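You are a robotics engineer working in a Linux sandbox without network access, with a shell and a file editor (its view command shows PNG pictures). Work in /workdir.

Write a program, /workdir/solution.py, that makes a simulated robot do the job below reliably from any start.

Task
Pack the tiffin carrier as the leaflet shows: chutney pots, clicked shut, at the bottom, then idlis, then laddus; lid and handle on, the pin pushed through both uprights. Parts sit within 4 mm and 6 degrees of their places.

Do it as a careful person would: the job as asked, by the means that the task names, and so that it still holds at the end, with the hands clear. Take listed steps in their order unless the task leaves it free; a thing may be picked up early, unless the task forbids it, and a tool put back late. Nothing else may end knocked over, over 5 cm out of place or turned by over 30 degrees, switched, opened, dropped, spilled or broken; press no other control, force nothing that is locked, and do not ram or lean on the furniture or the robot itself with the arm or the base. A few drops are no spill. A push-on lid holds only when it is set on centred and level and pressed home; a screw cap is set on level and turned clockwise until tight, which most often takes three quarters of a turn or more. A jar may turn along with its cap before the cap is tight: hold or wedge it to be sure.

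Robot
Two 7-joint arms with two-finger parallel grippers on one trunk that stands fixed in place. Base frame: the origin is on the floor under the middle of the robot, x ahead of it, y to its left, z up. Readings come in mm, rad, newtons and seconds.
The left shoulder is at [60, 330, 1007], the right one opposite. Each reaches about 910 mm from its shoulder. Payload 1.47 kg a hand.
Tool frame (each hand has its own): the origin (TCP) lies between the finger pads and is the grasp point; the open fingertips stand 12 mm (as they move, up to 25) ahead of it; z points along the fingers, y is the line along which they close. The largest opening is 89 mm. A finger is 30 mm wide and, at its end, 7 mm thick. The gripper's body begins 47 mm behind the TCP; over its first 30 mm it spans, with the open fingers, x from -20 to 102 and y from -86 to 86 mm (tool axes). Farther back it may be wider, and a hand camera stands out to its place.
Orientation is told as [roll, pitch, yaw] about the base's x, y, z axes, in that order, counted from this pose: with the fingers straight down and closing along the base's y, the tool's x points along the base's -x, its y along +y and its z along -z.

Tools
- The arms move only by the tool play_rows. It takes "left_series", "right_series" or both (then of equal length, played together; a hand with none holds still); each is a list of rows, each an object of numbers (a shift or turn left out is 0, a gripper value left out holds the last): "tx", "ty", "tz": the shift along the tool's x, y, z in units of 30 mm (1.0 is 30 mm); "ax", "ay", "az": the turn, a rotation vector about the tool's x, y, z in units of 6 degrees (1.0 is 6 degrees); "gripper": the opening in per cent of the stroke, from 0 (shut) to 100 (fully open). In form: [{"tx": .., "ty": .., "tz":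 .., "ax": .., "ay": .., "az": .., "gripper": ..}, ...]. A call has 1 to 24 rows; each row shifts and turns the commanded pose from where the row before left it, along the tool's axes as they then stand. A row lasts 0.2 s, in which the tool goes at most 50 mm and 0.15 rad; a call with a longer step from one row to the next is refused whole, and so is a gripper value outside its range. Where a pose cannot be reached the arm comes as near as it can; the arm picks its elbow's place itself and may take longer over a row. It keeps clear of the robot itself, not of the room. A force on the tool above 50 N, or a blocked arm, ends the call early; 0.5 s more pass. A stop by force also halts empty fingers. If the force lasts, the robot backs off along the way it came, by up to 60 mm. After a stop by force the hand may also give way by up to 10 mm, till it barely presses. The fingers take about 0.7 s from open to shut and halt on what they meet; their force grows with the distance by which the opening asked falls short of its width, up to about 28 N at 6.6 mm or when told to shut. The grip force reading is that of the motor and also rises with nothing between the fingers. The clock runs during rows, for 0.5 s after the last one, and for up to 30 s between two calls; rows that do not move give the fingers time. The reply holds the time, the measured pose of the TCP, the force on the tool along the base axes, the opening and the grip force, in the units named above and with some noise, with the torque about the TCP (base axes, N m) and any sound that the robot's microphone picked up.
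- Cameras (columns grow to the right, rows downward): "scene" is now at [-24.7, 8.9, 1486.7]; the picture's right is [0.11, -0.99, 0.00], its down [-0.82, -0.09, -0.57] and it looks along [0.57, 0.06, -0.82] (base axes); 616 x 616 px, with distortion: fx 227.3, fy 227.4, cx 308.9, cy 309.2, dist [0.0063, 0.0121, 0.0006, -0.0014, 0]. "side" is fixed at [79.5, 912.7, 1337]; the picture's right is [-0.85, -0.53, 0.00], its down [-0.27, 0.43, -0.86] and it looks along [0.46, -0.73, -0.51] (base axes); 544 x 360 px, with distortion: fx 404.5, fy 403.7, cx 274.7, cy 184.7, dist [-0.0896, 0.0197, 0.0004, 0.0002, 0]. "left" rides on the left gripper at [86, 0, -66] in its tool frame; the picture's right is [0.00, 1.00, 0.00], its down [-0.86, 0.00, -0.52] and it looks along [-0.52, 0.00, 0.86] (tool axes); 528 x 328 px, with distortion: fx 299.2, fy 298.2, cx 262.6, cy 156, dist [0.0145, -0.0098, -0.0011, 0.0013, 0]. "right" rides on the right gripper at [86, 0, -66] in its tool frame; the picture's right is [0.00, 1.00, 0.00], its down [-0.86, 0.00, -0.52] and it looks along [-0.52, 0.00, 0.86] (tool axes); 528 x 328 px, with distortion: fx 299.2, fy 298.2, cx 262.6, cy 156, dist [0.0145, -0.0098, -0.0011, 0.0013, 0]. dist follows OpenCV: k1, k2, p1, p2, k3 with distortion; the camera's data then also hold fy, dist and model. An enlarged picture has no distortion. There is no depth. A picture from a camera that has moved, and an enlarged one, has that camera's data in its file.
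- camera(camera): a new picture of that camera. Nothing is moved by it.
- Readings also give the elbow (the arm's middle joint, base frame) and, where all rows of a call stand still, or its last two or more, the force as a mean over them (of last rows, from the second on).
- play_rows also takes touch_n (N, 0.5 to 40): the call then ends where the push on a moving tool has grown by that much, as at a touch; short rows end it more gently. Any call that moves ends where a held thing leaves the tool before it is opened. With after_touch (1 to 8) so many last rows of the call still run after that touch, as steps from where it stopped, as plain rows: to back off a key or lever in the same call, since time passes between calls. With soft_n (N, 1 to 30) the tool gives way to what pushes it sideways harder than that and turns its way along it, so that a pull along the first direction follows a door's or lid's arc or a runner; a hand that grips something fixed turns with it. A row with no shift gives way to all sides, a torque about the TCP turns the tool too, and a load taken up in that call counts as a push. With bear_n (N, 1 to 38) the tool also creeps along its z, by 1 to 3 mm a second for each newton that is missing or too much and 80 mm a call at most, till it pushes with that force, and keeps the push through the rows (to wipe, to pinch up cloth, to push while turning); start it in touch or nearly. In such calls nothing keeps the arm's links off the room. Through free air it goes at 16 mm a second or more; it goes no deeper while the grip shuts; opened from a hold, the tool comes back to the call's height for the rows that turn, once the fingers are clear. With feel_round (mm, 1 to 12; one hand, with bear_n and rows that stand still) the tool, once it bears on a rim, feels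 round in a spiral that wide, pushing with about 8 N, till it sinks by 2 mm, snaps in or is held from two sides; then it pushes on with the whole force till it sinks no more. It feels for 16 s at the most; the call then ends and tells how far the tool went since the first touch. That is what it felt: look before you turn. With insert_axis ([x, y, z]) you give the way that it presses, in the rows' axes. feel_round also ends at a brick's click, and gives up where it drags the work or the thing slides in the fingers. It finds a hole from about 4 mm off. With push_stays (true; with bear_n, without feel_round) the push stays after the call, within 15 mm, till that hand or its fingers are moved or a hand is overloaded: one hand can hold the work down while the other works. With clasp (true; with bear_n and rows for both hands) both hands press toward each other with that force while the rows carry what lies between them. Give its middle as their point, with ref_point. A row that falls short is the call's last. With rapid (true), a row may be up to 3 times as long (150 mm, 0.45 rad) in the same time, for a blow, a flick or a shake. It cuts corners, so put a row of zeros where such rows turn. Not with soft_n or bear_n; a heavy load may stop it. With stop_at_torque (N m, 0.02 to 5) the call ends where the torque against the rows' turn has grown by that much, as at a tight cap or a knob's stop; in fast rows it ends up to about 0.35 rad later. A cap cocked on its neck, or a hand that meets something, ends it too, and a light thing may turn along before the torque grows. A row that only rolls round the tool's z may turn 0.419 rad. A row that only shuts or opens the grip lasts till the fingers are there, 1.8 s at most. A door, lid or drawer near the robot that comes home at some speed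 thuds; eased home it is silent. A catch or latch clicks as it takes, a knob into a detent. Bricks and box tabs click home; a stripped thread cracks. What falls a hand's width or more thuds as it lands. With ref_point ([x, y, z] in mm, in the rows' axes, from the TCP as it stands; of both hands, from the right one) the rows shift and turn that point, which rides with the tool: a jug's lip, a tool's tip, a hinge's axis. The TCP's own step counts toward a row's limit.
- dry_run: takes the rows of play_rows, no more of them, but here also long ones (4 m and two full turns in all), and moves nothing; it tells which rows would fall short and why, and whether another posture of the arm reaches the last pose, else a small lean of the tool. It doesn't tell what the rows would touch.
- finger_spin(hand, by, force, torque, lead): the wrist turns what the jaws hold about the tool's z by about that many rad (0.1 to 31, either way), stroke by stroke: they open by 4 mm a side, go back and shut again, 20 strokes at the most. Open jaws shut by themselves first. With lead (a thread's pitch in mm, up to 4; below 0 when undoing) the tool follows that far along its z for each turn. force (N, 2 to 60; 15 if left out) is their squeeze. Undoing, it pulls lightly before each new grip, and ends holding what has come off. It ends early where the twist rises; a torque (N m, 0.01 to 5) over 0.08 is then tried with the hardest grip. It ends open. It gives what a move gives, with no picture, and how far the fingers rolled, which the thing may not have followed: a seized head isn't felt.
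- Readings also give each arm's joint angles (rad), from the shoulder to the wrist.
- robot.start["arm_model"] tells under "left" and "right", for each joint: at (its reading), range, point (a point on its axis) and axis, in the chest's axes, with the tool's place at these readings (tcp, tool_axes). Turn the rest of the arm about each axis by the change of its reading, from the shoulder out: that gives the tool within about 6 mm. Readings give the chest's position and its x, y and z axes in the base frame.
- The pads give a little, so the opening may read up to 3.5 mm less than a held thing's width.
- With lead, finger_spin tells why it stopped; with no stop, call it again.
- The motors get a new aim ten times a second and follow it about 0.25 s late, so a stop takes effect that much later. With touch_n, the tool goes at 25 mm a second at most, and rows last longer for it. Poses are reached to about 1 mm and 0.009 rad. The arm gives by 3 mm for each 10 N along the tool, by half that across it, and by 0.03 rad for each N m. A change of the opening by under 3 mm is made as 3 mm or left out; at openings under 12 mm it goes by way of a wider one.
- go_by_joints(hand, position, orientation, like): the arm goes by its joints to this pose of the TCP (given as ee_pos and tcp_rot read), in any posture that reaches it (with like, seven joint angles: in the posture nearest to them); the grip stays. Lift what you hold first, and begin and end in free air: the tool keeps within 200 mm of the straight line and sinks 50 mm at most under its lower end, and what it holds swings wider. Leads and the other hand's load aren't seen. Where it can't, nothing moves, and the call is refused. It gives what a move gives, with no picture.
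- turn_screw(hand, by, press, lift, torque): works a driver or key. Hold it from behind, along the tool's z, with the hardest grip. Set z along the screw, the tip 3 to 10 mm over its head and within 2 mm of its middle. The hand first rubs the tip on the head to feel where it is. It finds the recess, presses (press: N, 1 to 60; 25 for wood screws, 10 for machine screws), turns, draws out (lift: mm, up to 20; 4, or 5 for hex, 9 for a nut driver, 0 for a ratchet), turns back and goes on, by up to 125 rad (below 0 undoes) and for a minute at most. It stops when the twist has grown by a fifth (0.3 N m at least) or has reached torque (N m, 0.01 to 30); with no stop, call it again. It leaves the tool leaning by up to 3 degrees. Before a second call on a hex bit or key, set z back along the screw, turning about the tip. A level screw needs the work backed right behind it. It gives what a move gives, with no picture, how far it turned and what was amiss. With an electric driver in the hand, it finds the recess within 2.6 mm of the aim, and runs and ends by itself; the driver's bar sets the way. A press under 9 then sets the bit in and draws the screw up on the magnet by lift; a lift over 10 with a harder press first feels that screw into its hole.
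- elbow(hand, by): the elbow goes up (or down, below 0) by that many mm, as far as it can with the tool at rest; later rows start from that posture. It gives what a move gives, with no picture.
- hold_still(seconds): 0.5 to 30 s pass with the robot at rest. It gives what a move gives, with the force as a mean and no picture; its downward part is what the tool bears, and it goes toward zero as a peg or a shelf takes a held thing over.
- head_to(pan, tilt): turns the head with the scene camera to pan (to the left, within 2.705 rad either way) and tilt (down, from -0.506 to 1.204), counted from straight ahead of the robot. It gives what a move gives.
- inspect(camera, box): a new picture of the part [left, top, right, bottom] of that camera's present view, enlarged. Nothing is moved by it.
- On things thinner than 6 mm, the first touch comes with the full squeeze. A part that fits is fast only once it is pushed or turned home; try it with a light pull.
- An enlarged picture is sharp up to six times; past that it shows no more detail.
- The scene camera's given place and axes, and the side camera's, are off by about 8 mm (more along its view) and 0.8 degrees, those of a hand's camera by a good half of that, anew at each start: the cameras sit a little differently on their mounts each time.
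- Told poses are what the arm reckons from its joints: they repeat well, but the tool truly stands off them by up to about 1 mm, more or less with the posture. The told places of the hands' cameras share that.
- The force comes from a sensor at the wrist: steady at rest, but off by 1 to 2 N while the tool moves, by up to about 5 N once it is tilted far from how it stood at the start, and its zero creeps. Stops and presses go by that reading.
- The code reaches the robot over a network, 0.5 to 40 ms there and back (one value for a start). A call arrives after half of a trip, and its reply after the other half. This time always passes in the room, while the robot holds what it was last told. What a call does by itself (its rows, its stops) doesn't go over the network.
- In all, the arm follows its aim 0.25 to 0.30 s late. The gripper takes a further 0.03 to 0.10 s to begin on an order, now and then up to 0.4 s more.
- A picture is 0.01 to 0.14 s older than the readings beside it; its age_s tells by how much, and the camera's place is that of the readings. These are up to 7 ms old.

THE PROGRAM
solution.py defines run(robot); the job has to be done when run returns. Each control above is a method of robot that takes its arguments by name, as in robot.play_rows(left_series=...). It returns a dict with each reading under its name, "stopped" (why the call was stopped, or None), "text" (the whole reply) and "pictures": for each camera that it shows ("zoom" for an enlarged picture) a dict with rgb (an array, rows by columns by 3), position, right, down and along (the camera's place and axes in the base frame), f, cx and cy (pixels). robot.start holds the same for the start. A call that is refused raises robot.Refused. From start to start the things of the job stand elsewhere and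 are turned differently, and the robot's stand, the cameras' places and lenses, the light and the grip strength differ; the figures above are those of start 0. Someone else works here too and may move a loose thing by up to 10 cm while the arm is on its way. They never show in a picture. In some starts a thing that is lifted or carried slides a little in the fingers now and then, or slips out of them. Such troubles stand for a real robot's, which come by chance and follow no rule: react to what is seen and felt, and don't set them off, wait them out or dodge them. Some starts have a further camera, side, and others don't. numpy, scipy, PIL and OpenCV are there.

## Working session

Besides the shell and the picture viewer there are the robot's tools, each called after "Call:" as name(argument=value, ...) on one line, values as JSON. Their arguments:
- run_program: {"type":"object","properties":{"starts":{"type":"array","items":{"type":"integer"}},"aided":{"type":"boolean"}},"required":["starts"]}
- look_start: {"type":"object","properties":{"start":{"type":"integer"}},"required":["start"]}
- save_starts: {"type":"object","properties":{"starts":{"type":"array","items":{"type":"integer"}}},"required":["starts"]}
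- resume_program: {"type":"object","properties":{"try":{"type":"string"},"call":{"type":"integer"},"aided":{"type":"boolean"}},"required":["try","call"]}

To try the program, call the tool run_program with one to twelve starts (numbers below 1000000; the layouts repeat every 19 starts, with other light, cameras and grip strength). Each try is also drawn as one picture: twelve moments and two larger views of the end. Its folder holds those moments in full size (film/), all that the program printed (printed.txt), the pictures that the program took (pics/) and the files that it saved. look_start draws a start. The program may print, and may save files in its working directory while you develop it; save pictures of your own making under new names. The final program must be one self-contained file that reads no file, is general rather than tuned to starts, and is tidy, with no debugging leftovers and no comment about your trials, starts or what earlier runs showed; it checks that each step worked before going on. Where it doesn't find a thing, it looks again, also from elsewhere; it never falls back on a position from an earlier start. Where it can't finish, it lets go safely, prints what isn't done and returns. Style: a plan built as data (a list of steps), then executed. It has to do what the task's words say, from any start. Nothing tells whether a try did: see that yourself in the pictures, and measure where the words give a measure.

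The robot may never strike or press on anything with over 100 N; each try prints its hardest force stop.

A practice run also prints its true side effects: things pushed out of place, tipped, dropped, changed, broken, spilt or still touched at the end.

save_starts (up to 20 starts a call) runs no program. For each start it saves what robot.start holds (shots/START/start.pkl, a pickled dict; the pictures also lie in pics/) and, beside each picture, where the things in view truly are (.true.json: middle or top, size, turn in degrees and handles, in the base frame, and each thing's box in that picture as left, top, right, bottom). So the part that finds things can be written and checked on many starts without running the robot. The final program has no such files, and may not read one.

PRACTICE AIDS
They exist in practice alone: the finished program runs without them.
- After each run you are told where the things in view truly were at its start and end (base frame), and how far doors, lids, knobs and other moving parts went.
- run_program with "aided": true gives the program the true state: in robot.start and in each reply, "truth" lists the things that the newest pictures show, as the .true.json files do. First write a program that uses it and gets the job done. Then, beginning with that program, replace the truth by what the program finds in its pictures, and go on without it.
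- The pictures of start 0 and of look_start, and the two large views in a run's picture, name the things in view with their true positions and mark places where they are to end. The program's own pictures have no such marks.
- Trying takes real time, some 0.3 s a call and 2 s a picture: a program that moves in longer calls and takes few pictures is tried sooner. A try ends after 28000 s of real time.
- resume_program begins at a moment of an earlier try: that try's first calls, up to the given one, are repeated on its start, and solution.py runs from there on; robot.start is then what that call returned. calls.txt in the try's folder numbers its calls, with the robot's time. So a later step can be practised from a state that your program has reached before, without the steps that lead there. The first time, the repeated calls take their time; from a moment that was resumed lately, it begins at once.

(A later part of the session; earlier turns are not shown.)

```bash
cd /workdir; python3 -c "
import pickle,json,glob
for i in range(19):
    s=pickle.load(open(f'shots/{i}/start.pkl','rb'))
    print('=====',i,s['left_ee_pos'],s['right_ee_pos'],s['chest position'],s['head pan, tilt'],list(s['pictures']), s['left_tcp_rot'],s['right_tcp_rot'])
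    th={}
    for f in glob.glob(f'shots/{i}/pics/*.true.json'):
        for t in json.load(open(f))['things']:
            th[(t['name'],tuple(t['centre']))]=t
    for k in sorted(th):
        t=th[k]; print('  ',t['name'],t['centre'],t['size'],t['yaw'],t['foot_top_z'], {a:b for a,b in t.items() if a not in('name','centre','size','yaw','tilt','foot_top_z','box')} or '')
"; python3 -c "import numpy,scipy,cv2,PIL;print(numpy.__version__,scipy.__version__,cv2.__version__,PIL.__version__)"; python3 -c "import mujoco"; python3 -c "import matplotlib"
```

```text
===== 0 [403.0, 226.2, 1065.8] [375.4, -576.0, 1172.5] [0.0, 0.0, 1007.0] [0.113, 0.963] ['scene', 'right', 'left', 'side'] [0.0, 0.0, -0.002] [0.004, 0.001, -0.002]
   boondi laddu [670.0, -113.0, 761.0] [38.0, 36.0, 34.0] -74.0 [744.0, 778.0] 
   boondi laddu [690.0, -182.0, 761.0] [38.0, 36.0, 34.0] -74.0 [744.0, 778.0] 
   boondi laddu [710.0, -251.0, 761.0] [38.0, 36.0, 34.0] -74.0 [744.0, 778.0] 
   green chutney pot [498.0, 87.0, 755.0] [44.0, 44.0, 30.0] -150.0 [740.0, 770.0] 
   green chutney pot [510.0, 304.0, 755.0] [44.0, 44.0, 30.0] 73.0 [740.0, 770.0] 
   green chutney pot [536.0, 184.0, 755.0] [44.0, 44.0, 30.0] 71.0 [740.0, 770.0] 
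   small idli [739.0, -88.0, 755.0] [48.0, 46.0, 22.0] -74.0 [744.0, 766.0] 
   small idli [760.0, -162.0, 755.0] [48.0, 46.0, 22.0] -74.0 [744.0, 766.0] 
   small idli [782.0, -236.0, 755.0] [48.0, 46.0, 22.0] -74.0 [744.0, 766.0] 
   tiffin carrier frame [632.0, 66.0, 830.0] [127.0, 120.0, 180.0] -94.0 [740.0, 920.0] 
   tiffin handle [455.0, -383.0, 769.0] [138.0, 30.0, 59.0] -8.0 [740.0, 799.0] 
   tiffin lid [482.0, -44.0, 749.0] [117.0, 117.0, 19.0] 0.0 [740.0, 759.0] 
   tiffin locking pin [496.0, -232.0, 756.0] [16.0, 16.0, 174.0] -169.0 [748.0, 764.0] 
   tiffin tin [532.0, 516.0, 764.0] [134.0, 118.0, 48.0] 103.0 [740.0, 788.0] 
   tiffin tin [700.0, 453.0, 764.0] [134.0, 118.0, 48.0] -94.0 [740.0, 788.0] 
   tiffin tin [727.0, 236.0, 764.0] [134.0, 118.0, 48.0] -114.0 [740.0, 788.0] 
===== 1 [387.7, 253.4, 1075.3] [380.0, -734.5, 1063.4] [-0.0, -0.0, 1007.2] [0.175, 0.761] ['scene', 'right', 'left', 'side'] [0.002, -0.003, 0.002] [0.0, -0.002, 0.0]
   boondi laddu [699.0, -57.0, 761.0] [38.0, 36.0, 34.0] -82.0 [744.0, 778.0] 
   boondi laddu [709.0, -128.0, 761.0] [38.0, 36.0, 34.0] -82.0 [744.0, 778.0] 
   boondi laddu [719.0, -199.0, 761.0] [38.0, 36.0, 34.0] -82.0 [744.0, 778.0] 
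   green chutney pot [544.0, 116.0, 755.0] [44.0, 44.0, 30.0] 3.0 [740.0, 770.0] 
   green chutney pot [598.0, 315.0, 755.0] [44.0, 44.0, 30.0] -78.0 [740.0, 770.0] 
   green chutney pot [615.0, 233.0, 755.0] [44.0, 44.0, 30.0] -58.0 [740.0, 770.0] 
   small idli [771.0, -42.0, 755.0] [48.0, 46.0, 22.0] -82.0 [744.0, 766.0] 
   small idli [781.0, -118.0, 755.0] [48.0, 46.0, 22.0] -82.0 [744.0, 766.0] 
   small idli [792.0, -194.0, 755.0] [48.0, 46.0, 22.0] -82.0 [744.0, 766.0] 
   tiffin carrier frame [677.0, 117.0, 830.0] [127.0, 120.0, 180.0] 176.0 [740.0, 920.0] 
   tiffin handle [568.0, -283.0, 769.0] [138.0, 30.0, 59.0] 106.0 [740.0, 799.0] 
   tiffin lid [505.0, 9.0, 749.0] [117.0, 117.0, 19.0] -96.0 [740.0, 759.0] 
   tiffin locking pin [468.0, -177.0, 756.0] [16.0, 16.0, 174.0] 168.0 [748.0, 764.0] 
   tiffin tin [521.0, 490.0, 764.0] [134.0, 118.0, 48.0] 101.0 [740.0, 788.0] 
   tiffin tin [738.0, 301.0, 764.0] [134.0, 118.0, 48.0] 12.0 [740.0, 788.0] 
   tiffin tin [786.0, 507.0, 764.0] [134.0, 118.0, 48.0] -108.0 [740.0, 788.0] 
===== 2 [375.7, 269.7, 1097.5] [459.7, -52.2, 1001.6] [-0.2, -0.1, 1007.1] [0.246, 0.84] ['scene', 'right', 'left', 'side'] [0.0, -0.002, -0.002] [-0.002, 0.002, 0.0]
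   boondi laddu [641.0, -14.0, 761.0] [38.0, 36.0, 34.0] -88.0 [744.0, 778.0] 
   boondi laddu [644.0, -86.0, 761.0] [38.0, 36.0, 34.0] -88.0 [744.0, 778.0] 
   boondi laddu [647.0, -158.0, 761.0] [38.0, 36.0, 34.0] -88.0 [744.0, 778.0] 
   green chutney pot [502.0, 257.0, 755.0] [44.0, 44.0, 30.0] -58.0 [740.0, 770.0] 
   green chutney pot [550.0, 340.0, 755.0] [44.0, 44.0, 30.0] -113.0 [740.0, 770.0] 
   green chutney pot [558.0, 183.0, 755.0] [44.0, 44.0, 30.0] -8.0 [740.0, 770.0] 
   small idli [714.0, -6.0, 755.0] [48.0, 46.0, 22.0] -88.0 [744.0, 766.0] 
   small idli [717.0, -83.0, 755.0] [48.0, 46.0, 22.0] -88.0 [744.0, 766.0] 
   small idli [720.0, -160.0, 755.0] [48.0, 46.0, 22.0] -88.0 [744.0, 766.0] 
   tiffin carrier frame [706.0, 132.0, 830.0] [127.0, 120.0, 180.0] 157.0 [740.0, 920.0] 
   tiffin handle [651.0, -275.0, 769.0] [138.0, 30.0, 59.0] -179.0 [740.0, 799.0] 
   tiffin lid [498.0, 30.0, 749.0] [117.0, 117.0, 19.0] -95.0 [740.0, 759.0] 
   tiffin locking pin [504.0, -252.0, 756.0] [16.0, 16.0, 174.0] 177.0 [748.0, 764.0] 
   tiffin tin [462.0, 560.0, 764.0] [134.0, 118.0, 48.0] -30.0 [740.0, 788.0] 
   tiffin tin [657.0, 523.0, 764.0] [134.0, 118.0, 48.0] -130.0 [740.0, 788.0] 
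   tiffin tin [684.0, 308.0, 764.0] [134.0, 118.0, 48.0] -78.0 [740.0, 788.0] 
===== 3 [447.8, 292.1, 1003.6] [490.9, -92.2, 1010.4] [-0.0, -0.0, 1007.0] [0.307, 1.026] ['scene', 'right', 'left', 'side'] [0.0, 0.0, 0.0] [0.0, 0.0, 0.0]
   boondi laddu [549.0, -42.0, 761.0] [38.0, 36.0, 34.0] -86.0 [744.0, 778.0] 
   boondi laddu [554.0, -114.0, 761.0] [38.0, 36.0, 34.0] -86.0 [744.0, 778.0] 
   boondi laddu [559.0, -185.0, 761.0] [38.0, 36.0, 34.0] -86.0 [744.0, 778.0] 
   green chutney pot [340.0, 186.0, 755.0] [44.0, 44.0, 30.0] 51.0 [740.0, 770.0] 
   green chutney pot [424.0, 307.0, 755.0] [44.0, 44.0, 30.0] -98.0 [740.0, 770.0] 
   green chutney pot [495.0, 396.0, 755.0] [44.0, 44.0, 30.0] -41.0 [740.0, 770.0] 
   small idli [622.0, -32.0, 755.0] [48.0, 46.0, 22.0] -86.0 [744.0, 766.0] 
   small idli [627.0, -109.0, 755.0] [48.0, 46.0, 22.0] -86.0 [744.0, 766.0] 
   small idli [632.0, -186.0, 755.0] [48.0, 46.0, 22.0] -86.0 [744.0, 766.0] 
   tiffin carrier frame [492.0, 125.0, 830.0] [127.0, 120.0, 180.0] 2.0 [740.0, 920.0] 
   tiffin handle [507.0, -293.0, 769.0] [138.0, 30.0, 59.0] 177.0 [740.0, 799.0] 
   tiffin lid [349.0, 2.0, 749.0] [117.0, 117.0, 19.0] -3.0 [740.0, 759.0] 
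   tiffin locking pin [246.0, -133.0, 756.0] [16.0, 16.0, 174.0] 176.0 [748.0, 764.0] 
   tiffin tin [321.0, 561.0, 764.0] [134.0, 118.0, 48.0] -38.0 [740.0, 788.0] 
   tiffin tin [547.0, 268.0, 764.0] [134.0, 118.0, 48.0] 176.0 [740.0, 788.0] 
   tiffin tin [653.0, 436.0, 764.0] [134.0, 118.0, 48.0] 179.0 [740.0, 788.0] 
===== 4 [472.2, 250.3, 1003.1] [424.7, -183.6, 1011.1] [-0.1, 0.0, 1007.0] [-0.021, 0.735] ['scene', 'right', 'left', 'side'] [0.0, -0.002, 0.002] [0.0, 0.0, 0.002]
   boondi laddu [642.0, -267.0, 761.0] [38.0, 36.0, 34.0] -91.0 [744.0, 778.0] 
   boondi laddu [643.0, -195.0, 761.0] [38.0, 36.0, 34.0] -91.0 [744.0, 778.0] 
   boondi laddu [645.0, -123.0, 761.0] [38.0, 36.0, 34.0] -91.0 [744.0, 778.0] 
   green chutney pot [572.0, 135.0, 755.0] [44.0, 44.0, 30.0] -83.0 [740.0, 770.0] 
   green chutney pot [576.0, 48.0, 755.0] [44.0, 44.0, 30.0] -84.0 [740.0, 770.0] 
   green chutney pot [619.0, 231.0, 755.0] [44.0, 44.0, 30.0] -86.0 [740.0, 770.0] 
   small idli [715.0, -274.0, 755.0] [48.0, 46.0, 22.0] -91.0 [744.0, 766.0] 
   small idli [716.0, -197.0, 755.0] [48.0, 46.0, 22.0] -91.0 [744.0, 766.0] 
   small idli [718.0, -120.0, 755.0] [48.0, 46.0, 22.0] -91.0 [744.0, 766.0] 
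   tiffin carrier frame [704.0, 22.0, 830.0] [127.0, 120.0, 180.0] 153.0 [740.0, 920.0] 
   tiffin handle [640.0, -422.0, 769.0] [138.0, 30.0, 59.0] 42.0 [740.0, 799.0] 
   tiffin lid [473.0, -81.0, 749.0] [117.0, 117.0, 19.0] -37.0 [740.0, 759.0] 
   tiffin locking pin [495.0, -282.0, 756.0] [16.0, 16.0, 174.0] -167.0 [748.0, 764.0] 
   tiffin tin [541.0, 356.0, 764.0] [134.0, 118.0, 48.0] -155.0 [740.0, 788.0] 
   tiffin tin [729.0, 453.0, 764.0] [134.0, 118.0, 48.0] 3.0 [740.0, 788.0] 
   tiffin tin [731.0, 223.0, 764.0] [134.0, 118.0, 48.0] 93.0 [740.0, 788.0] 
===== 5 [428.6, 174.2, 1031.4] [434.3, -160.3, 1023.9] [0.3, -0.0, 1007.0] [0.113, 0.878] ['scene', 'right', 'left', 'side'] [0.0, 0.0, 0.002] [0.0, 0.0, 0.0]
   boondi laddu [558.0, -167.0, 761.0] [38.0, 36.0, 34.0] -72.0 [744.0, 778.0] 
   boondi laddu [581.0, -236.0, 761.0] [38.0, 36.0, 34.0] -72.0 [744.0, 778.0] 
   boondi laddu [604.0, -304.0, 761.0] [38.0, 36.0, 34.0] -72.0 [744.0, 778.0] 
   green chutney pot [444.0, 41.0, 755.0] [44.0, 44.0, 30.0] -101.0 [740.0, 770.0] 
   green chutney pot [478.0, 219.0, 755.0] [44.0, 44.0, 30.0] -83.0 [740.0, 770.0] 
   green chutney pot [498.0, 117.0, 755.0] [44.0, 44.0, 30.0] -34.0 [740.0, 770.0] 
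   small idli [626.0, -140.0, 755.0] [48.0, 46.0, 22.0] -72.0 [744.0, 766.0] 
   small idli [650.0, -213.0, 755.0] [48.0, 46.0, 22.0] -72.0 [744.0, 766.0] 
   small idli [674.0, -286.0, 755.0] [48.0, 46.0, 22.0] -72.0 [744.0, 766.0] 
   tiffin carrier frame [625.0, 24.0, 830.0] [127.0, 120.0, 180.0] -72.0 [740.0, 920.0] 
   tiffin handle [442.0, -288.0, 769.0] [138.0, 30.0, 59.0] -99.0 [740.0, 799.0] 
   tiffin lid [417.0, -88.0, 749.0] [117.0, 117.0, 19.0] -11.0 [740.0, 759.0] 
   tiffin locking pin [372.0, -271.0, 756.0] [16.0, 16.0, 174.0] -179.0 [748.0, 764.0] 
   tiffin tin [420.0, 398.0, 764.0] [134.0, 118.0, 48.0] -107.0 [740.0, 788.0] 
   tiffin tin [587.0, 258.0, 764.0] [134.0, 118.0, 48.0] -83.0 [740.0, 788.0] 
   tiffin tin [604.0, 440.0, 764.0] [134.0, 118.0, 48.0] -54.0 [740.0, 788.0] 
===== 6 [425.8, 181.2, 1042.6] [435.7, -155.7, 1013.1] [0.2, 0.1, 1007.0] [0.129, 0.97] ['scene', 'right', 'left', 'side'] [0.0, 0.0, 0.002] [0.0, 0.0, 0.002]
   boondi laddu [496.0, -239.0, 761.0] [38.0, 36.0, 34.0] -93.0 [744.0, 778.0] 
   boondi laddu [500.0, -167.0, 761.0] [38.0, 36.0, 34.0] -93.0 [744.0, 778.0] 
   boondi laddu [504.0, -95.0, 761.0] [38.0, 36.0, 34.0] -93.0 [744.0, 778.0] 
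   green chutney pot [363.0, 143.0, 755.0] [44.0, 44.0, 30.0] -2.0 [740.0, 770.0] 
   green chutney pot [458.0, 102.0, 755.0] [44.0, 44.0, 30.0] -1.0 [740.0, 770.0] 
   green chutney pot [459.0, 38.0, 755.0] [44.0, 44.0, 30.0] -84.0 [740.0, 770.0] 
   small idli [569.0, -247.0, 755.0] [48.0, 46.0, 22.0] -93.0 [744.0, 766.0] 
   small idli [573.0, -170.0, 755.0] [48.0, 46.0, 22.0] -93.0 [744.0, 766.0] 
   small idli [577.0, -94.0, 755.0] [48.0, 46.0, 22.0] -93.0 [744.0, 766.0] 
   tiffin carrier frame [562.0, 43.0, 830.0] [127.0, 120.0, 180.0] 87.0 [740.0, 920.0] 
   tiffin handle [693.0, -311.0, 769.0] [138.0, 30.0, 59.0] -90.0 [740.0, 799.0] 
   tiffin lid [368.0, -86.0, 749.0] [117.0, 117.0, 19.0] 87.0 [740.0, 759.0] 
   tiffin locking pin [375.0, -281.0, 756.0] [16.0, 16.0, 174.0] -160.0 [748.0, 764.0] 
   tiffin tin [440.0, 415.0, 764.0] [134.0, 118.0, 48.0] 103.0 [740.0, 788.0] 
   tiffin tin [580.0, 225.0, 764.0] [134.0, 118.0, 48.0] -26.0 [740.0, 788.0] 
   tiffin tin [645.0, 413.0, 764.0] [134.0, 118.0, 48.0] -57.0 [740.0, 788.0] 
===== 7 [400.0, 231.7, 1062.9] [382.7, -82.9, 1092.3] [-0.0, -0.1, 1007.0] [0.195, 0.934] ['scene', 'right', 'left', 'side'] [0.0, 0.002, 0.001] [0.0, 0.0, 0.002]
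   boondi laddu [546.0, -81.0, 761.0] [38.0, 36.0, 34.0] -87.0 [744.0, 778.0] 
   boondi laddu [550.0, -153.0, 761.0] [38.0, 36.0, 34.0] -87.0 [744.0, 778.0] 
   boondi laddu [553.0, -225.0, 761.0] [38.0, 36.0, 34.0] -87.0 [744.0, 778.0] 
   green chutney pot [396.0, 225.0, 755.0] [44.0, 44.0, 30.0] -81.0 [740.0, 770.0] 
   green chutney pot [413.0, 298.0, 755.0] [44.0, 44.0, 30.0] -133.0 [740.0, 770.0] 
   green chutney pot [470.0, 142.0, 755.0] [44.0, 44.0, 30.0] 0.0 [740.0, 770.0] 
   small idli [619.0, -72.0, 755.0] [48.0, 46.0, 22.0] -87.0 [744.0, 766.0] 
   small idli [622.0, -149.0, 755.0] [48.0, 46.0, 22.0] -87.0 [744.0, 766.0] 
   small idli [626.0, -226.0, 755.0] [48.0, 46.0, 22.0] -87.0 [744.0, 766.0] 
   tiffin carrier frame [619.0, 103.0, 830.0] [127.0, 120.0, 180.0] 140.0 [740.0, 920.0] 
   tiffin handle [426.0, -238.0, 769.0] [138.0, 30.0, 59.0] 64.0 [740.0, 799.0] 
   tiffin lid [395.0, -34.0, 749.0] [117.0, 117.0, 19.0] -155.0 [740.0, 759.0] 
   tiffin locking pin [334.0, -223.0, 756.0] [16.0, 16.0, 174.0] -179.0 [748.0, 764.0] 
   tiffin tin [358.0, 444.0, 764.0] [134.0, 118.0, 48.0] 83.0 [740.0, 788.0] 
   tiffin tin [580.0, 296.0, 764.0] [134.0, 118.0, 48.0] 133.0 [740.0, 788.0] 
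   tiffin tin [634.0, 500.0, 764.0] [134.0, 118.0, 48.0] -60.0 [740.0, 788.0] 
===== 8 [380.4, 263.6, 1103.6] [389.4, -557.3, 1185.9] [-0.1, 0.1, 1006.9] [0.262, 0.887] ['scene', 'right', 'left', 'side'] [0.0, 0.0, 0.0] [-0.002, 0.0, 0.002]
   boondi laddu [696.0, -187.0, 761.0] [38.0, 36.0, 34.0] -93.0 [744.0, 778.0] 
   boondi laddu [700.0, -115.0, 761.0] [38.0, 36.0, 34.0] -93.0 [744.0, 778.0] 
   boondi laddu [704.0, -43.0, 761.0] [38.0, 36.0, 34.0] -93.0 [744.0, 778.0] 
   green chutney pot [476.0, 217.0, 755.0] [44.0, 44.0, 30.0] -96.0 [740.0, 770.0] 
   green chutney pot [547.0, 239.0, 755.0] [44.0, 44.0, 30.0] 83.0 [740.0, 770.0] 
   green chutney pot [559.0, 44.0, 755.0] [44.0, 44.0, 30.0] -163.0 [740.0, 770.0] 
   small idli [769.0, -196.0, 755.0] [48.0, 46.0, 22.0] -93.0 [744.0, 766.0] 
   small idli [773.0, -119.0, 755.0] [48.0, 46.0, 22.0] -93.0 [744.0, 766.0] 
   small idli [777.0, -42.0, 755.0] [48.0, 46.0, 22.0] -93.0 [744.0, 766.0] 
   tiffin carrier frame [733.0, 138.0, 830.0] [127.0, 120.0, 180.0] 107.0 [740.0, 920.0] 
   tiffin handle [600.0, -235.0, 769.0] [138.0, 30.0, 59.0] -98.0 [740.0, 799.0] 
   tiffin lid [539.0, -70.0, 749.0] [117.0, 117.0, 19.0] -93.0 [740.0, 759.0] 
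   tiffin locking pin [417.0, -104.0, 756.0] [16.0, 16.0, 174.0] 169.0 [748.0, 764.0] 
   tiffin tin [492.0, 507.0, 764.0] [134.0, 118.0, 48.0] -163.0 [740.0, 788.0] 
   tiffin tin [674.0, 301.0, 764.0] [134.0, 118.0, 48.0] -90.0 [740.0, 788.0] 
   tiffin tin [774.0, 512.0, 764.0] [134.0, 118.0, 48.0] -84.0 [740.0, 788.0] 
===== 9 [471.5, 251.2, 1004.0] [355.9, -164.8, 1102.6] [-0.1, 0.1, 1006.9] [0.19, 0.862] ['scene', 'right', 'left', 'side'] [0.0, -0.002, 0.0] [0.0, 0.0, 0.0]
   boondi laddu [655.0, -227.0, 761.0] [38.0, 36.0, 34.0] -99.0 [744.0, 778.0] 
   boondi laddu [666.0, -156.0, 761.0] [38.0, 36.0, 34.0] -99.0 [744.0, 778.0] 
   boondi laddu [677.0, -85.0, 761.0] [38.0, 36.0, 34.0] -99.0 [744.0, 778.0] 
   green chutney pot [525.0, 54.0, 755.0] [44.0, 44.0, 30.0] -114.0 [740.0, 770.0] 
   green chutney pot [555.0, 158.0, 755.0] [44.0, 44.0, 30.0] -94.0 [740.0, 770.0] 
   green chutney pot [628.0, 235.0, 755.0] [44.0, 44.0, 30.0] -39.0 [740.0, 770.0] 
   small idli [726.0, -244.0, 755.0] [48.0, 46.0, 22.0] -99.0 [744.0, 766.0] 
   small idli [738.0, -168.0, 755.0] [48.0, 46.0, 22.0] -99.0 [744.0, 766.0] 
   small idli [750.0, -92.0, 755.0] [48.0, 46.0, 22.0] -99.0 [744.0, 766.0] 
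   tiffin carrier frame [702.0, 71.0, 830.0] [127.0, 120.0, 180.0] 145.0 [740.0, 920.0] 
   tiffin handle [555.0, -278.0, 769.0] [138.0, 30.0, 59.0] 103.0 [740.0, 799.0] 
   tiffin lid [521.0, -54.0, 749.0] [117.0, 117.0, 19.0] -87.0 [740.0, 759.0] 
   tiffin locking pin [474.0, -225.0, 756.0] [16.0, 16.0, 174.0] 177.0 [748.0, 764.0] 
   tiffin tin [490.0, 483.0, 764.0] [134.0, 118.0, 48.0] -35.0 [740.0, 788.0] 
   tiffin tin [677.0, 455.0, 764.0] [134.0, 118.0, 48.0] -18.0 [740.0, 788.0] 
   tiffin tin [776.0, 262.0, 764.0] [134.0, 118.0, 48.0] 26.0 [740.0, 788.0] 
===== 10 [408.5, 217.4, 1093.3] [493.5, -203.2, 994.0] [-0.0, -0.1, 1007.1] [0.134, 0.703] ['scene', 'right', 'left', 'side'] [0.004, -0.002, -0.001] [-0.002, 0.0, 0.005]
   boondi laddu [655.0, -110.0, 761.0] [38.0, 36.0, 34.0] -81.0 [744.0, 778.0] 
   boondi laddu [666.0, -181.0, 761.0] [38.0, 36.0, 34.0] -81.0 [744.0, 778.0] 
   boondi laddu [678.0, -252.0, 761.0] [38.0, 36.0, 34.0] -81.0 [744.0, 778.0] 
   green chutney pot [519.0, 76.0, 755.0] [44.0, 44.0, 30.0] -16.0 [740.0, 770.0] 
   green chutney pot [529.0, 188.0, 755.0] [44.0, 44.0, 30.0] -85.0 [740.0, 770.0] 
   green chutney pot [535.0, 266.0, 755.0] [44.0, 44.0, 30.0] 14.0 [740.0, 770.0] 
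   small idli [726.0, -93.0, 755.0] [48.0, 46.0, 22.0] -81.0 [744.0, 766.0] 
   small idli [738.0, -169.0, 755.0] [48.0, 46.0, 22.0] -81.0 [744.0, 766.0] 
   small idli [751.0, -245.0, 755.0] [48.0, 46.0, 22.0] -81.0 [744.0, 766.0] 
   tiffin carrier frame [687.0, 104.0, 830.0] [127.0, 120.0, 180.0] 72.0 [740.0, 920.0] 
   tiffin handle [549.0, -199.0, 769.0] [138.0, 30.0, 59.0] -73.0 [740.0, 799.0] 
   tiffin lid [485.0, -50.0, 749.0] [117.0, 117.0, 19.0] -90.0 [740.0, 759.0] 
   tiffin locking pin [426.0, -251.0, 756.0] [16.0, 16.0, 174.0] 178.0 [748.0, 764.0] 
   tiffin tin [478.0, 418.0, 764.0] [134.0, 118.0, 48.0] 89.0 [740.0, 788.0] 
   tiffin tin [665.0, 265.0, 764.0] [134.0, 118.0, 48.0] 174.0 [740.0, 788.0] 
   tiffin tin [679.0, 432.0, 764.0] [134.0, 118.0, 48.0] -24.0 [740.0, 788.0] 
===== 11 [423.7, 185.3, 1076.9] [417.8, -199.4, 1087.0] [0.1, 0.0, 1007.1] [0.108, 0.887] ['scene', 'right', 'left', 'side'] [0.002, 0.002, 0.004] [0.0, 0.0, 0.0]
   boondi laddu [635.0, -289.0, 761.0] [38.0, 36.0, 34.0] -105.0 [744.0, 778.0] 
   boondi laddu [653.0, -219.0, 761.0] [38.0, 36.0, 34.0] -105.0 [744.0, 778.0] 
   boondi laddu [671.0, -150.0, 761.0] [38.0, 36.0, 34.0] -105.0 [744.0, 778.0] 
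   green chutney pot [500.0, 32.0, 755.0] [44.0, 44.0, 30.0] -178.0 [740.0, 770.0] 
   green chutney pot [528.0, 170.0, 755.0] [44.0, 44.0, 30.0] -105.0 [740.0, 770.0] 
   green chutney pot [569.0, 96.0, 755.0] [44.0, 44.0, 30.0] 11.0 [740.0, 770.0] 
   small idli [704.0, -312.0, 755.0] [48.0, 46.0, 22.0] -105.0 [744.0, 766.0] 
   small idli [724.0, -238.0, 755.0] [48.0, 46.0, 22.0] -105.0 [744.0, 766.0] 
   small idli [743.0, -163.0, 755.0] [48.0, 46.0, 22.0] -105.0 [744.0, 766.0] 
   tiffin carrier frame [739.0, 13.0, 830.0] [127.0, 120.0, 180.0] 96.0 [740.0, 920.0] 
   tiffin handle [521.0, -308.0, 769.0] [138.0, 30.0, 59.0] -56.0 [740.0, 799.0] 
   tiffin lid [465.0, -98.0, 749.0] [117.0, 117.0, 19.0] -14.0 [740.0, 759.0] 
   tiffin locking pin [402.0, -286.0, 756.0] [16.0, 16.0, 174.0] 179.0 [748.0, 764.0] 
   tiffin tin [524.0, 457.0, 764.0] [134.0, 118.0, 48.0] -148.0 [740.0, 788.0] 
   tiffin tin [698.0, 204.0, 764.0] [134.0, 118.0, 48.0] -87.0 [740.0, 788.0] 
   tiffin tin [716.0, 405.0, 764.0] [134.0, 118.0, 48.0] -168.0 [740.0, 788.0] 
===== 12 [425.6, 182.0, 1061.8] [426.8, -179.3, 1005.6] [0.2, -0.2, 1006.9] [0.164, 0.867] ['scene', 'right', 'left', 'side'] [0.0, 0.0, 0.002] [0.0, 0.0, 0.0]
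   boondi laddu [522.0, -217.0, 761.0] [38.0, 36.0, 34.0] -90.0 [744.0, 778.0] 
   boondi laddu [522.0, -145.0, 761.0] [38.0, 36.0, 34.0] -90.0 [744.0, 778.0] 
   boondi laddu [522.0, -73.0, 761.0] [38.0, 36.0, 34.0] -90.0 [744.0, 778.0] 
   green chutney pot [351.0, 296.0, 755.0] [44.0, 44.0, 30.0] 29.0 [740.0, 770.0] 
   green chutney pot [385.0, 104.0, 755.0] [44.0, 44.0, 30.0] -89.0 [740.0, 770.0] 
   green chutney pot [448.0, 187.0, 755.0] [44.0, 44.0, 30.0] -177.0 [740.0, 770.0] 
   small idli [595.0, -222.0, 755.0] [48.0, 46.0, 22.0] -90.0 [744.0, 766.0] 
   small idli [595.0, -145.0, 755.0] [48.0, 46.0, 22.0] -90.0 [744.0, 766.0] 
   small idli [595.0, -68.0, 755.0] [48.0, 46.0, 22.0] -90.0 [744.0, 766.0] 
   tiffin carrier frame [630.0, 70.0, 830.0] [127.0, 120.0, 180.0] -146.0 [740.0, 920.0] 
   tiffin handle [509.0, -365.0, 769.0] [138.0, 30.0, 59.0] -45.0 [740.0, 799.0] 
   tiffin lid [347.0, -30.0, 749.0] [117.0, 117.0, 19.0] -9.0 [740.0, 759.0] 
   tiffin locking pin [334.0, -216.0, 756.0] [16.0, 16.0, 174.0] -154.0 [748.0, 764.0] 
   tiffin tin [394.0, 473.0, 764.0] [134.0, 118.0, 48.0] -120.0 [740.0, 788.0] 
   tiffin tin [567.0, 285.0, 764.0] [134.0, 118.0, 48.0] -113.0 [740.0, 788.0] 
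   tiffin tin [584.0, 496.0, 764.0] [134.0, 118.0, 48.0] 80.0 [740.0, 788.0] 
===== 13 [451.7, 315.2, 1031.0] [500.6, -94.4, 1040.3] [-0.1, 0.1, 1006.9] [0.178, 0.948] ['scene', 'right', 'left', 'side'] [0.0, 0.0, 0.0] [0.002, 0.0, -0.002]
   boondi laddu [653.0, -22.0, 761.0] [38.0, 36.0, 34.0] -86.0 [744.0, 778.0] 
   boondi laddu [658.0, -94.0, 761.0] [38.0, 36.0, 34.0] -86.0 [744.0, 778.0] 
   boondi laddu [664.0, -166.0, 761.0] [38.0, 36.0, 34.0] -86.0 [744.0, 778.0] 
   green chutney pot [559.0, 198.0, 755.0] [44.0, 44.0, 30.0] 10.0 [740.0, 770.0] 
   green chutney pot [566.0, 127.0, 755.0] [44.0, 44.0, 30.0] 162.0 [740.0, 770.0] 
   green chutney pot [568.0, 280.0, 755.0] [44.0, 44.0, 30.0] -150.0 [740.0, 770.0] 
   small idli [725.0, -12.0, 755.0] [48.0, 46.0, 22.0] -86.0 [744.0, 766.0] 
   small idli [731.0, -89.0, 755.0] [48.0, 46.0, 22.0] -86.0 [744.0, 766.0] 
   small idli [737.0, -165.0, 755.0] [48.0, 46.0, 22.0] -86.0 [744.0, 766.0] 
   tiffin carrier frame [707.0, 139.0, 830.0] [127.0, 120.0, 180.0] -126.0 [740.0, 920.0] 
   tiffin handle [642.0, -297.0, 769.0] [138.0, 30.0, 59.0] 167.0 [740.0, 799.0] 
   tiffin lid [504.0, 11.0, 749.0] [117.0, 117.0, 19.0] -80.0 [740.0, 759.0] 
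   tiffin locking pin [489.0, -159.0, 756.0] [16.0, 16.0, 174.0] 155.0 [748.0, 764.0] 
   tiffin tin [560.0, 529.0, 764.0] [134.0, 118.0, 48.0] 9.0 [740.0, 788.0] 
   tiffin tin [706.0, 323.0, 764.0] [134.0, 118.0, 48.0] 85.0 [740.0, 788.0] 
   tiffin tin [781.0, 550.0, 764.0] [134.0, 118.0, 48.0] 24.0 [740.0, 788.0] 
===== 14 [371.5, 276.0, 1079.2] [460.4, -50.0, 994.4] [0.0, -0.0, 1007.2] [0.213, 0.935] ['scene', 'right', 'left', 'side'] [0.0, 0.0, 0.0] [0.0, 0.0, 0.0]
   boondi laddu [505.0, -180.0, 761.0] [38.0, 36.0, 34.0] -103.0 [744.0, 778.0] 
   boondi laddu [521.0, -110.0, 761.0] [38.0, 36.0, 34.0] -103.0 [744.0, 778.0] 
   boondi laddu [537.0, -40.0, 761.0] [38.0, 36.0, 34.0] -103.0 [744.0, 778.0] 
   green chutney pot [422.0, 248.0, 755.0] [44.0, 44.0, 30.0] -173.0 [740.0, 770.0] 
   green chutney pot [434.0, 144.0, 755.0] [44.0, 44.0, 30.0] 99.0 [740.0, 770.0] 
   green chutney pot [460.0, 331.0, 755.0] [44.0, 44.0, 30.0] -88.0 [740.0, 770.0] 
   small idli [575.0, -201.0, 755.0] [48.0, 46.0, 22.0] -103.0 [744.0, 766.0] 
   small idli [592.0, -126.0, 755.0] [48.0, 46.0, 22.0] -103.0 [744.0, 766.0] 
   small idli [609.0, -51.0, 755.0] [48.0, 46.0, 22.0] -103.0 [744.0, 766.0] 
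   tiffin carrier frame [576.0, 129.0, 830.0] [127.0, 120.0, 180.0] -75.0 [740.0, 920.0] 
   tiffin handle [533.0, -312.0, 769.0] [138.0, 30.0, 59.0] 154.0 [740.0, 799.0] 
   tiffin lid [372.0, -3.0, 749.0] [117.0, 117.0, 19.0] -92.0 [740.0, 759.0] 
   tiffin locking pin [341.0, -201.0, 756.0] [16.0, 16.0, 174.0] -164.0 [748.0, 764.0] 
   tiffin tin [371.0, 509.0, 764.0] [134.0, 118.0, 48.0] 28.0 [740.0, 788.0] 
   tiffin tin [555.0, 596.0, 764.0] [134.0, 118.0, 48.0] 164.0 [740.0, 788.0] 
   tiffin tin [578.0, 343.0, 764.0] [134.0, 118.0, 48.0] -99.0 [740.0, 788.0] 
===== 15 [488.0, 126.5, 1028.3] [590.4, -258.0, 997.4] [-0.1, 0.1, 1007.1] [-0.002, 0.899] ['scene', 'right', 'left', 'side'] [0.0, 0.002, 0.003] [0.0, 0.0, 0.001]
   boondi laddu [502.0, -304.0, 761.0] [38.0, 36.0, 34.0] -95.0 [744.0, 778.0] 
   boondi laddu [508.0, -232.0, 761.0] [38.0, 36.0, 34.0] -95.0 [744.0, 778.0] 
   boondi laddu [514.0, -160.0, 761.0] [38.0, 36.0, 34.0] -95.0 [744.0, 778.0] 
   green chutney pot [353.0, 81.0, 755.0] [44.0, 44.0, 30.0] -100.0 [740.0, 770.0] 
   green chutney pot [444.0, 152.0, 755.0] [44.0, 44.0, 30.0] 97.0 [740.0, 770.0] 
   green chutney pot [446.0, -18.0, 755.0] [44.0, 44.0, 30.0] -158.0 [740.0, 770.0] 
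   small idli [574.0, -315.0, 755.0] [48.0, 46.0, 22.0] -95.0 [744.0, 766.0] 
   small idli [581.0, -238.0, 755.0] [48.0, 46.0, 22.0] -95.0 [744.0, 766.0] 
   small idli [587.0, -161.0, 755.0] [48.0, 46.0, 22.0] -95.0 [744.0, 766.0] 
   tiffin carrier frame [614.0, -26.0, 830.0] [127.0, 120.0, 180.0] 3.0 [740.0, 920.0] 
   tiffin handle [449.0, -468.0, 769.0] [138.0, 30.0, 59.0] 167.0 [740.0, 799.0] 
   tiffin lid [376.0, -138.0, 749.0] [117.0, 117.0, 19.0] -80.0 [740.0, 759.0] 
   tiffin locking pin [411.0, -326.0, 756.0] [16.0, 16.0, 174.0] 160.0 [748.0, 764.0] 
   tiffin tin [331.0, 359.0, 764.0] [134.0, 118.0, 48.0] -99.0 [740.0, 788.0] 
   tiffin tin [583.0, 146.0, 764.0] [134.0, 118.0, 48.0] -7.0 [740.0, 788.0] 
   tiffin tin [666.0, 336.0, 764.0] [134.0, 118.0, 48.0] -120.0 [740.0, 788.0] 
===== 16 [483.1, 229.4, 995.8] [379.3, -572.0, 1186.1] [-0.1, -0.1, 1007.2] [0.077, 0.876] ['scene', 'right', 'left', 'side'] [-0.002, -0.002, 0.002] [0.0, 0.002, 0.0]
   boondi laddu [646.0, -78.0, 761.0] [38.0, 36.0, 34.0] -86.0 [744.0, 778.0] 
   boondi laddu [652.0, -150.0, 761.0] [38.0, 36.0, 34.0] -86.0 [744.0, 778.0] 
   boondi laddu [657.0, -222.0, 761.0] [38.0, 36.0, 34.0] -86.0 [744.0, 778.0] 
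   green chutney pot [552.0, 121.0, 755.0] [44.0, 44.0, 30.0] -81.0 [740.0, 770.0] 
   green chutney pot [580.0, 298.0, 755.0] [44.0, 44.0, 30.0] 115.0 [740.0, 770.0] 
   green chutney pot [589.0, 204.0, 755.0] [44.0, 44.0, 30.0] -127.0 [740.0, 770.0] 
   small idli [719.0, -68.0, 755.0] [48.0, 46.0, 22.0] -86.0 [744.0, 766.0] 
   small idli [724.0, -145.0, 755.0] [48.0, 46.0, 22.0] -86.0 [744.0, 766.0] 
   small idli [730.0, -221.0, 755.0] [48.0, 46.0, 22.0] -86.0 [744.0, 766.0] 
   tiffin carrier frame [669.0, 78.0, 830.0] [127.0, 120.0, 180.0] 7.0 [740.0, 920.0] 
   tiffin handle [677.0, -357.0, 769.0] [138.0, 30.0, 59.0] -9.0 [740.0, 799.0] 
   tiffin lid [480.0, -28.0, 749.0] [117.0, 117.0, 19.0] 78.0 [740.0, 759.0] 
   tiffin locking pin [459.0, -242.0, 756.0] [16.0, 16.0, 174.0] 165.0 [748.0, 764.0] 
   tiffin tin [505.0, 421.0, 764.0] [134.0, 118.0, 48.0] -92.0 [740.0, 788.0] 
   tiffin tin [707.0, 480.0, 764.0] [134.0, 118.0, 48.0] -171.0 [740.0, 788.0] 
   tiffin tin [717.0, 233.0, 764.0] [134.0, 118.0, 48.0] -9.0 [740.0, 788.0] 
===== 17 [404.8, 224.5, 1042.8] [461.3, -243.6, 1005.3] [-0.0, 0.0, 1007.1] [0.096, 0.918] ['scene', 'right', 'left', 'side'] [0.0, 0.0, 0.002] [-0.002, -0.002, -0.002]
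   boondi laddu [536.0, -162.0, 761.0] [38.0, 36.0, 34.0] -66.0 [744.0, 778.0] 
   boondi laddu [565.0, -228.0, 761.0] [38.0, 36.0, 34.0] -66.0 [744.0, 778.0] 
   boondi laddu [594.0, -294.0, 761.0] [38.0, 36.0, 34.0] -66.0 [744.0, 778.0] 
   green chutney pot [365.0, 121.0, 755.0] [44.0, 44.0, 30.0] -75.0 [740.0, 770.0] 
   green chutney pot [380.0, 45.0, 755.0] [44.0, 44.0, 30.0] -84.0 [740.0, 770.0] 
   green chutney pot [424.0, 234.0, 755.0] [44.0, 44.0, 30.0] -145.0 [740.0, 770.0] 
   small idli [601.0, -129.0, 755.0] [48.0, 46.0, 22.0] -66.0 [744.0, 766.0] 
   small idli [632.0, -199.0, 755.0] [48.0, 46.0, 22.0] -66.0 [744.0, 766.0] 
   small idli [663.0, -270.0, 755.0] [48.0, 46.0, 22.0] -66.0 [744.0, 766.0] 
   tiffin carrier frame [584.0, 37.0, 830.0] [127.0, 120.0, 180.0] -158.0 [740.0, 920.0] 
   tiffin handle [282.0, -265.0, 769.0] [138.0, 30.0, 59.0] 85.0 [740.0, 799.0] 
   tiffin lid [362.0, -75.0, 749.0] [117.0, 117.0, 19.0] -100.0 [740.0, 759.0] 
   tiffin locking pin [420.0, -316.0, 756.0] [16.0, 16.0, 174.0] 165.0 [748.0, 764.0] 
   tiffin tin [396.0, 383.0, 764.0] [134.0, 118.0, 48.0] -29.0 [740.0, 788.0] 
   tiffin tin [621.0, 204.0, 764.0] [134.0, 118.0, 48.0] -1.0 [740.0, 788.0] 
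   tiffin tin [682.0, 435.0, 764.0] [134.0, 118.0, 48.0] -11.0 [740.0, 788.0] 
===== 18 [391.4, 246.8, 1091.8] [429.6, -171.7, 1034.7] [-0.1, 0.0, 1007.0] [0.148, 0.817] ['scene', 'right', 'left', 'side'] [0.0, 0.0, 0.0] [0.0, 0.0, 0.002]
   boondi laddu [507.0, -217.0, 761.0] [38.0, 36.0, 34.0] -113.0 [744.0, 778.0] 
   boondi laddu [535.0, -151.0, 761.0] [38.0, 36.0, 34.0] -113.0 [744.0, 778.0] 
   boondi laddu [562.0, -85.0, 761.0] [38.0, 36.0, 34.0] -113.0 [744.0, 778.0] 
   green chutney pot [402.0, 108.0, 755.0] [44.0, 44.0, 30.0] -117.0 [740.0, 770.0] 
   green chutney pot [427.0, 321.0, 755.0] [44.0, 44.0, 30.0] -176.0 [740.0, 770.0] 
   green chutney pot [441.0, 204.0, 755.0] [44.0, 44.0, 30.0] -95.0 [740.0, 770.0] 
   small idli [572.0, -250.0, 755.0] [48.0, 46.0, 22.0] -113.0 [744.0, 766.0] 
   small idli [602.0, -179.0, 755.0] [48.0, 46.0, 22.0] -113.0 [744.0, 766.0] 
   small idli [632.0, -108.0, 755.0] [48.0, 46.0, 22.0] -113.0 [744.0, 766.0] 
   tiffin carrier frame [518.0, 61.0, 830.0] [127.0, 120.0, 180.0] -96.0 [740.0, 920.0] 
   tiffin handle [398.0, -286.0, 769.0] [138.0, 30.0, 59.0] 82.0 [740.0, 799.0] 
   tiffin lid [346.0, -31.0, 749.0] [117.0, 117.0, 19.0] 91.0 [740.0, 759.0] 
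   tiffin locking pin [328.0, -232.0, 756.0] [16.0, 16.0, 174.0] 177.0 [748.0, 764.0] 
   tiffin tin [373.0, 439.0, 764.0] [134.0, 118.0, 48.0] 79.0 [740.0, 788.0] 
   tiffin tin [571.0, 278.0, 764.0] [134.0, 118.0, 48.0] -42.0 [740.0, 788.0] 
   tiffin tin [594.0, 496.0, 764.0] [134.0, 118.0, 48.0] -110.0 [740.0, 788.0] 
2.3.5 1.16.1 4.12.0 12.3.0Traceback (most recent call last):
  File "<string>", line 1, in <module>
    import matplotlib
ModuleNotFoundError: No module named 'matplotlib'
```

```bash
mkdir -p /workdir/dev; cd /workdir; cat > dev/base.py <<'EOF'
import numpy as np, cv2, pickle, json
from scipy.spatial.transform import Rotation as Rot
R0=np.diag([-1.,1.,-1.])
def rot_of(rpy): return Rot.from_euler('xyz',rpy).as_matrix()@R0
def rpy_of(R): return Rot.from_matrix(R@R0).as_euler('xyz')
def RR(yaw=0,pitch=0,roll=0): return rot_of(np.radians([roll,pitch,yaw]))
class B:
    def __init__(s,robot):
        s.r=robot; s.last=dict(robot.start); s.n=0
    def upd(s,r):
        s.last.update(r); return r
    def pose(s,h): return np.array(s.last[h+'_ee_pos'],float),rot_of(s.last[h+'_tcp_rot'])
    def rows(s,h,p,R,step=45,ang=0.14,grip=None):
        p0,Ra=s.pose(h); p=np.array(p,float)
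        rv=Rot.from_matrix(Ra.T@R).as_rotvec()
        n=max(1,int(np.ceil(max(np.linalg.norm(p-p0)/step,np.linalg.norm(rv)/ang))))
        out=[];Rc=Ra
        for i in range(n):
            d=Rc.T@(p-p0)/n/30; a=np.degrees(rv/n)/6
            row=dict(tx=d[0],ty=d[1],tz=d[2],ax=a[0],ay=a[1],az=a[2])
            row={k:float(v) for k,v in row.items()}
            if grip is not None: row['gripper']=grip
            out.append(row); Rc=Rc@Rot.from_rotvec(rv/n).as_matrix()
        return out
    def move(s,h,p,R,step=45,ang=0.14,grip=None,**kw):
        rows=s.rows(h,p,R,step,ang,grip)
        for i in range(0,len(rows),24):
            r=s.upd(s.r.play_rows(**{h+'_series':rows[i:i+24]},**kw))
            if r['stopped']: print('STOPPED',r['stopped']); break
        pp,Rq=s.pose(h)
        print('move',h,np.round(p,1),'err',np.round(pp-p,1),round(np.degrees(Rot.from_matrix(Rq.T@R).magnitude()),2),'F',r[h+'_force'],'w',r[h+'_width'],'t',r['t'])
        return r
    def grip(s,h,mm,n=1):
        r=s.upd(s.r.play_rows(**{h+'_series':[{'gripper':float(np.clip(mm/89*100,0,100))}]*n}))
        print('grip',h,mm,r[h+'_width'],r[h+'_gripper_force'],r[h+'_force'])
        return r
    def save(s,name,pic):
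        cv2.imwrite(name+'.png',pic['rgb'][:,:,::-1])
        json.dump({k:(v.tolist() if hasattr(v,'tolist') else v) for k,v in pic.items() if k!='rgb'},open(name+'.json','w'))
    def cam(s,c,name=None):
        r=s.r.camera(camera=c); p=r['pictures'][c]
        if name: s.save(name,p)
        return p
    def zoom(s,c,box,name=None):
        r=s.r.inspect(camera=c,box=[int(v) for v in box]); p=r['pictures']['zoom']
        if name: s.save(name,p)
        return p
EOF
cat > dev/e1.py <<'EOF'
def run(robot):
    b=B(robot)
    r=robot.inspect(camera='scene',box=[270,165,380,250]); print(r['text'], r.keys(), {k:v for k,v in r['pictures']['zoom'].items() if k!='rgb'}, r['pictures']['zoom']['rgb'].shape)
    r=b.move('left',[600,80,1030],RR(0,-30)); print(r['text'],r.keys(),r['pictures'].keys())
    b.cam('left')
    b.zoom('left',[0,0,528,328])
    b.zoom('left',[130,50,400,220])
    b.move('left',[560,80,1000],RR(0,-20))
    b.cam('left')
    b.zoom('left',[130,50,400,220])
    b.move('left',[400,300,1050],RR(0,0))
    b.zoom('scene',[180,225,450,350])
    b.zoom('side',[100,50,260,200])
    b.zoom('side',[230,100,330,200])
EOF
cat dev/base.py dev/e1.py > solution.py
```

```text
(no output)
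```

Call:
run_program(starts=[0], aided=true)

```text
start 0: the program ran to its end; ended at 5 s after 12 calls; force stops 0; side effects: none; picture: runs/002_start0/film.png
truly, at the start (base frame, mm): tiffin carrier frame middle [632.0, 66.0, 830.0], turned -94.0 degrees; tiffin tin middle [727.0, 236.0, 764.0], turned -114.0 degrees; tiffin tin middle [700.0, 453.0, 764.0], turned -94.0 degrees; tiffin tin middle [532.0, 516.0, 764.0], turned 103.0 degrees; green chutney pot middle [510.0, 304.0, 755.0], turned 73.0 degrees; small idli middle [739.0, -88.0, 755.0], turned -74.0 degrees; boondi laddu middle [670.0, -113.0, 761.0], turned -74.0 degrees; green chutney pot middle [536.0, 184.0, 755.0], turned 71.0 degrees; small idli middle [760.0, -162.0, 755.0], turned -74.0 degrees; boondi laddu middle [690.0, -182.0, 761.0], turned -74.0 degrees; green chutney pot middle [498.0, 87.0, 755.0], turned -150.0 degrees; small idli middle [782.0, -236.0, 755.0], turned -74.0 degrees; boondi laddu middle [710.0, -251.0, 761.0], turned -74.0 degrees; tiffin lid middle [482.0, -44.0, 749.0], turned 0.0 degrees; tiffin handle middle [455.0, -383.0, 769.0], turned -8.0 degrees; tiffin locking pin middle [496.0, -232.0, 756.0], turned -169.0 degrees
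truly, at the end (base frame, mm): tiffin carrier frame middle [632.0, 66.0, 830.0], turned -94.0 degrees; tiffin tin middle [727.0, 236.0, 764.0], turned -114.0 degrees; tiffin tin middle [700.0, 453.0, 764.0], turned -94.0 degrees; tiffin tin middle [532.0, 516.0, 764.0], turned 103.0 degrees; green chutney pot middle [510.0, 304.0, 755.0], turned 73.0 degrees; small idli middle [739.0, -88.0, 755.0], turned -74.0 degrees; boondi laddu middle [670.0, -113.0, 761.0], turned -74.0 degrees; green chutney pot middle [536.0, 184.0, 755.0], turned 71.0 degrees; small idli middle [760.0, -162.0, 755.0], turned -74.0 degrees; boondi laddu middle [690.0, -182.0, 761.0], turned -74.0 degrees; green chutney pot middle [498.0, 87.0, 755.0], turned -150.0 degrees; small idli middle [782.0, -236.0, 755.0], turned -74.0 degrees; boondi laddu middle [710.0, -251.0, 761.0], turned -74.0 degrees; tiffin lid middle [482.0, -44.0, 749.0], turned 0.0 degrees; tiffin handle middle [455.0, -383.0, 769.0], turned -8.0 degrees; tiffin locking pin middle [496.0, -232.0, 756.0], turned -169.0 degrees
5.60 times; it has an f, cx and cy of its own dict_keys(['stopped', 'text', '5.60 times; it has an f, cx and cy of its own', 'truth', 'pictures']) {'position': array([ -24.6,    8.8, 1486.7]), 'right': array([ 1.139e-01, -9.935e-01, -1.000e-04]), 'down': array([-0.8162, -0.0935, -0.5701]), 'along': array([ 0.5664,  0.065 , -0.8216]), 'f': 1273.1, 'cx': 217.3, 'cy': 875.9, 'age_s': 0.046} (616, 616, 3)
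move left [ 600   80 1030] err [ 0.4  0.3 -0.2] 0.22 F [-0.2, 0.0, 0.2] w 88.8 t 2.1
t: 2.1
left_ee_pos: [600.4, 80.3, 1029.8]
left_tcp_rot: [-0.002, -0.522, -0.002]
left_force: [-0.2, 0.0, 0.2]
left_moment: [-0.01, -0.03, 0.01]
left_width: 88.8
left_gripper_force: 0.0
left_joint angles: [0.661, 0.082, -0.175, 1.941, -0.354, 0.681, -2.424]
left_elbow: [124.8, 291.2, 1295.0]
right_ee_pos: [375.4, -576.2, 1172.5]
right_tcp_rot: [0.004, 0.001, -0.002]
right_force: [0.1, -0.1, 0.1]
right_moment: [0.02, 0.0, 0.0]
right_width: 88.8
right_gripper_force: 0.1
right_joint angles: [-0.62, -0.201, -0.037, 1.66, -0.005, 1.686, 2.485]
right_elbow: [53.0, -328.1, 1305.0]
left joints allow a turn about the tool's z of: [0.524, -5.411]
chest position: [0.1, -0.1, 1007.0]
chest axes: [[1.0, -0.0001, 0.0], [0.0001, 1.0, 0.0], [0.0, 0.0, 1.0]]
head pan, tilt: [0.113, 0.963] dict_keys(['stopped', 'text', 't', 'left_ee_pos', 'left_tcp_rot', 'left_force', 'left_moment', 'left_width', 'left_gripper_force', 'left_joint angles', 'left_elbow', 'right_ee_pos', 'right_tcp_rot', 'right_force', 'right_moment', 'right_width', 'right_gripper_force', 'right_joint angles', 'right_elbow', "left joints allow a turn about the tool's z of", 'chest position', 'chest axes', 'head pan, tilt', 'truth', 'pictures']) dict_keys([])
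move left [ 560   80 1000] err [-0.7 -0.1  1. ] 0.36 F [0.1, 0.0, 0.0] w 88.8 t 3.1
move left [ 400  300 1050] err [-1.  -2.2  0.9] 0.31 F [0.3, 0.3, 0.2] w 88.8 t 5.1
```

```bash
cd /workdir; ls -R runs/002_start0; cat runs/002_start0/calls.txt; python3 -c "
from PIL import Image;import glob
for f in sorted(glob.glob('runs/002_start0/pics/*.png')): print(f,Image.open(f).size)"
```

```text
runs/002_start0:
calls.txt
film
film.png
pics
printed.txt
solution.py

runs/002_start0/film:
00_0s.png
01_0s.png
02_0s.png
03_5s.png
04_5s.png
05_5s.png
06_5s.png
07_5s.png
08_5s.png
09_5s.png
10_5s.png
11_5s.png

runs/002_start0/pics:
000_left.json
000_left.png
000_right.json
000_right.png
000_scene.json
000_scene.png
000_side.json
000_side.png
001_zoom.json
001_zoom.png
003_left.json
003_left.png
004_zoom.json
004_zoom.png
005_zoom.json
005_zoom.png
007_left.json
007_left.png
008_zoom.json
008_zoom.png
011_zoom.json
011_zoom.png
012_zoom.json
012_zoom.png
013_zoom.json
013_zoom.png
1 0.1 s inspect
2 2.1 s play_rows
3 2.1 s camera
4 2.1 s inspect
5 2.1 s inspect
6 3.1 s play_rows
7 3.1 s camera
8 3.1 s inspect
9 5.1 s play_rows
10 5.1 s inspect
11 5.1 s inspect
12 5.1 s inspect
runs/002_start0/pics/000_left.png (528, 328)
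runs/002_start0/pics/000_right.png (528, 328)
runs/002_start0/pics/000_scene.png (616, 616)
runs/002_start0/pics/000_side.png (544, 360)
runs/002_start0/pics/001_zoom.png (616, 616)
runs/002_start0/pics/003_left.png (528, 328)
runs/002_start0/pics/004_zoom.png (528, 328)
runs/002_start0/pics/005_zoom.png (528, 328)
runs/002_start0/pics/007_left.png (528, 328)
runs/002_start0/pics/008_zoom.png (528, 328)
runs/002_start0/pics/011_zoom.png (616, 616)
runs/002_start0/pics/012_zoom.png (544, 358)
runs/002_start0/pics/013_zoom.png (544, 358)
```

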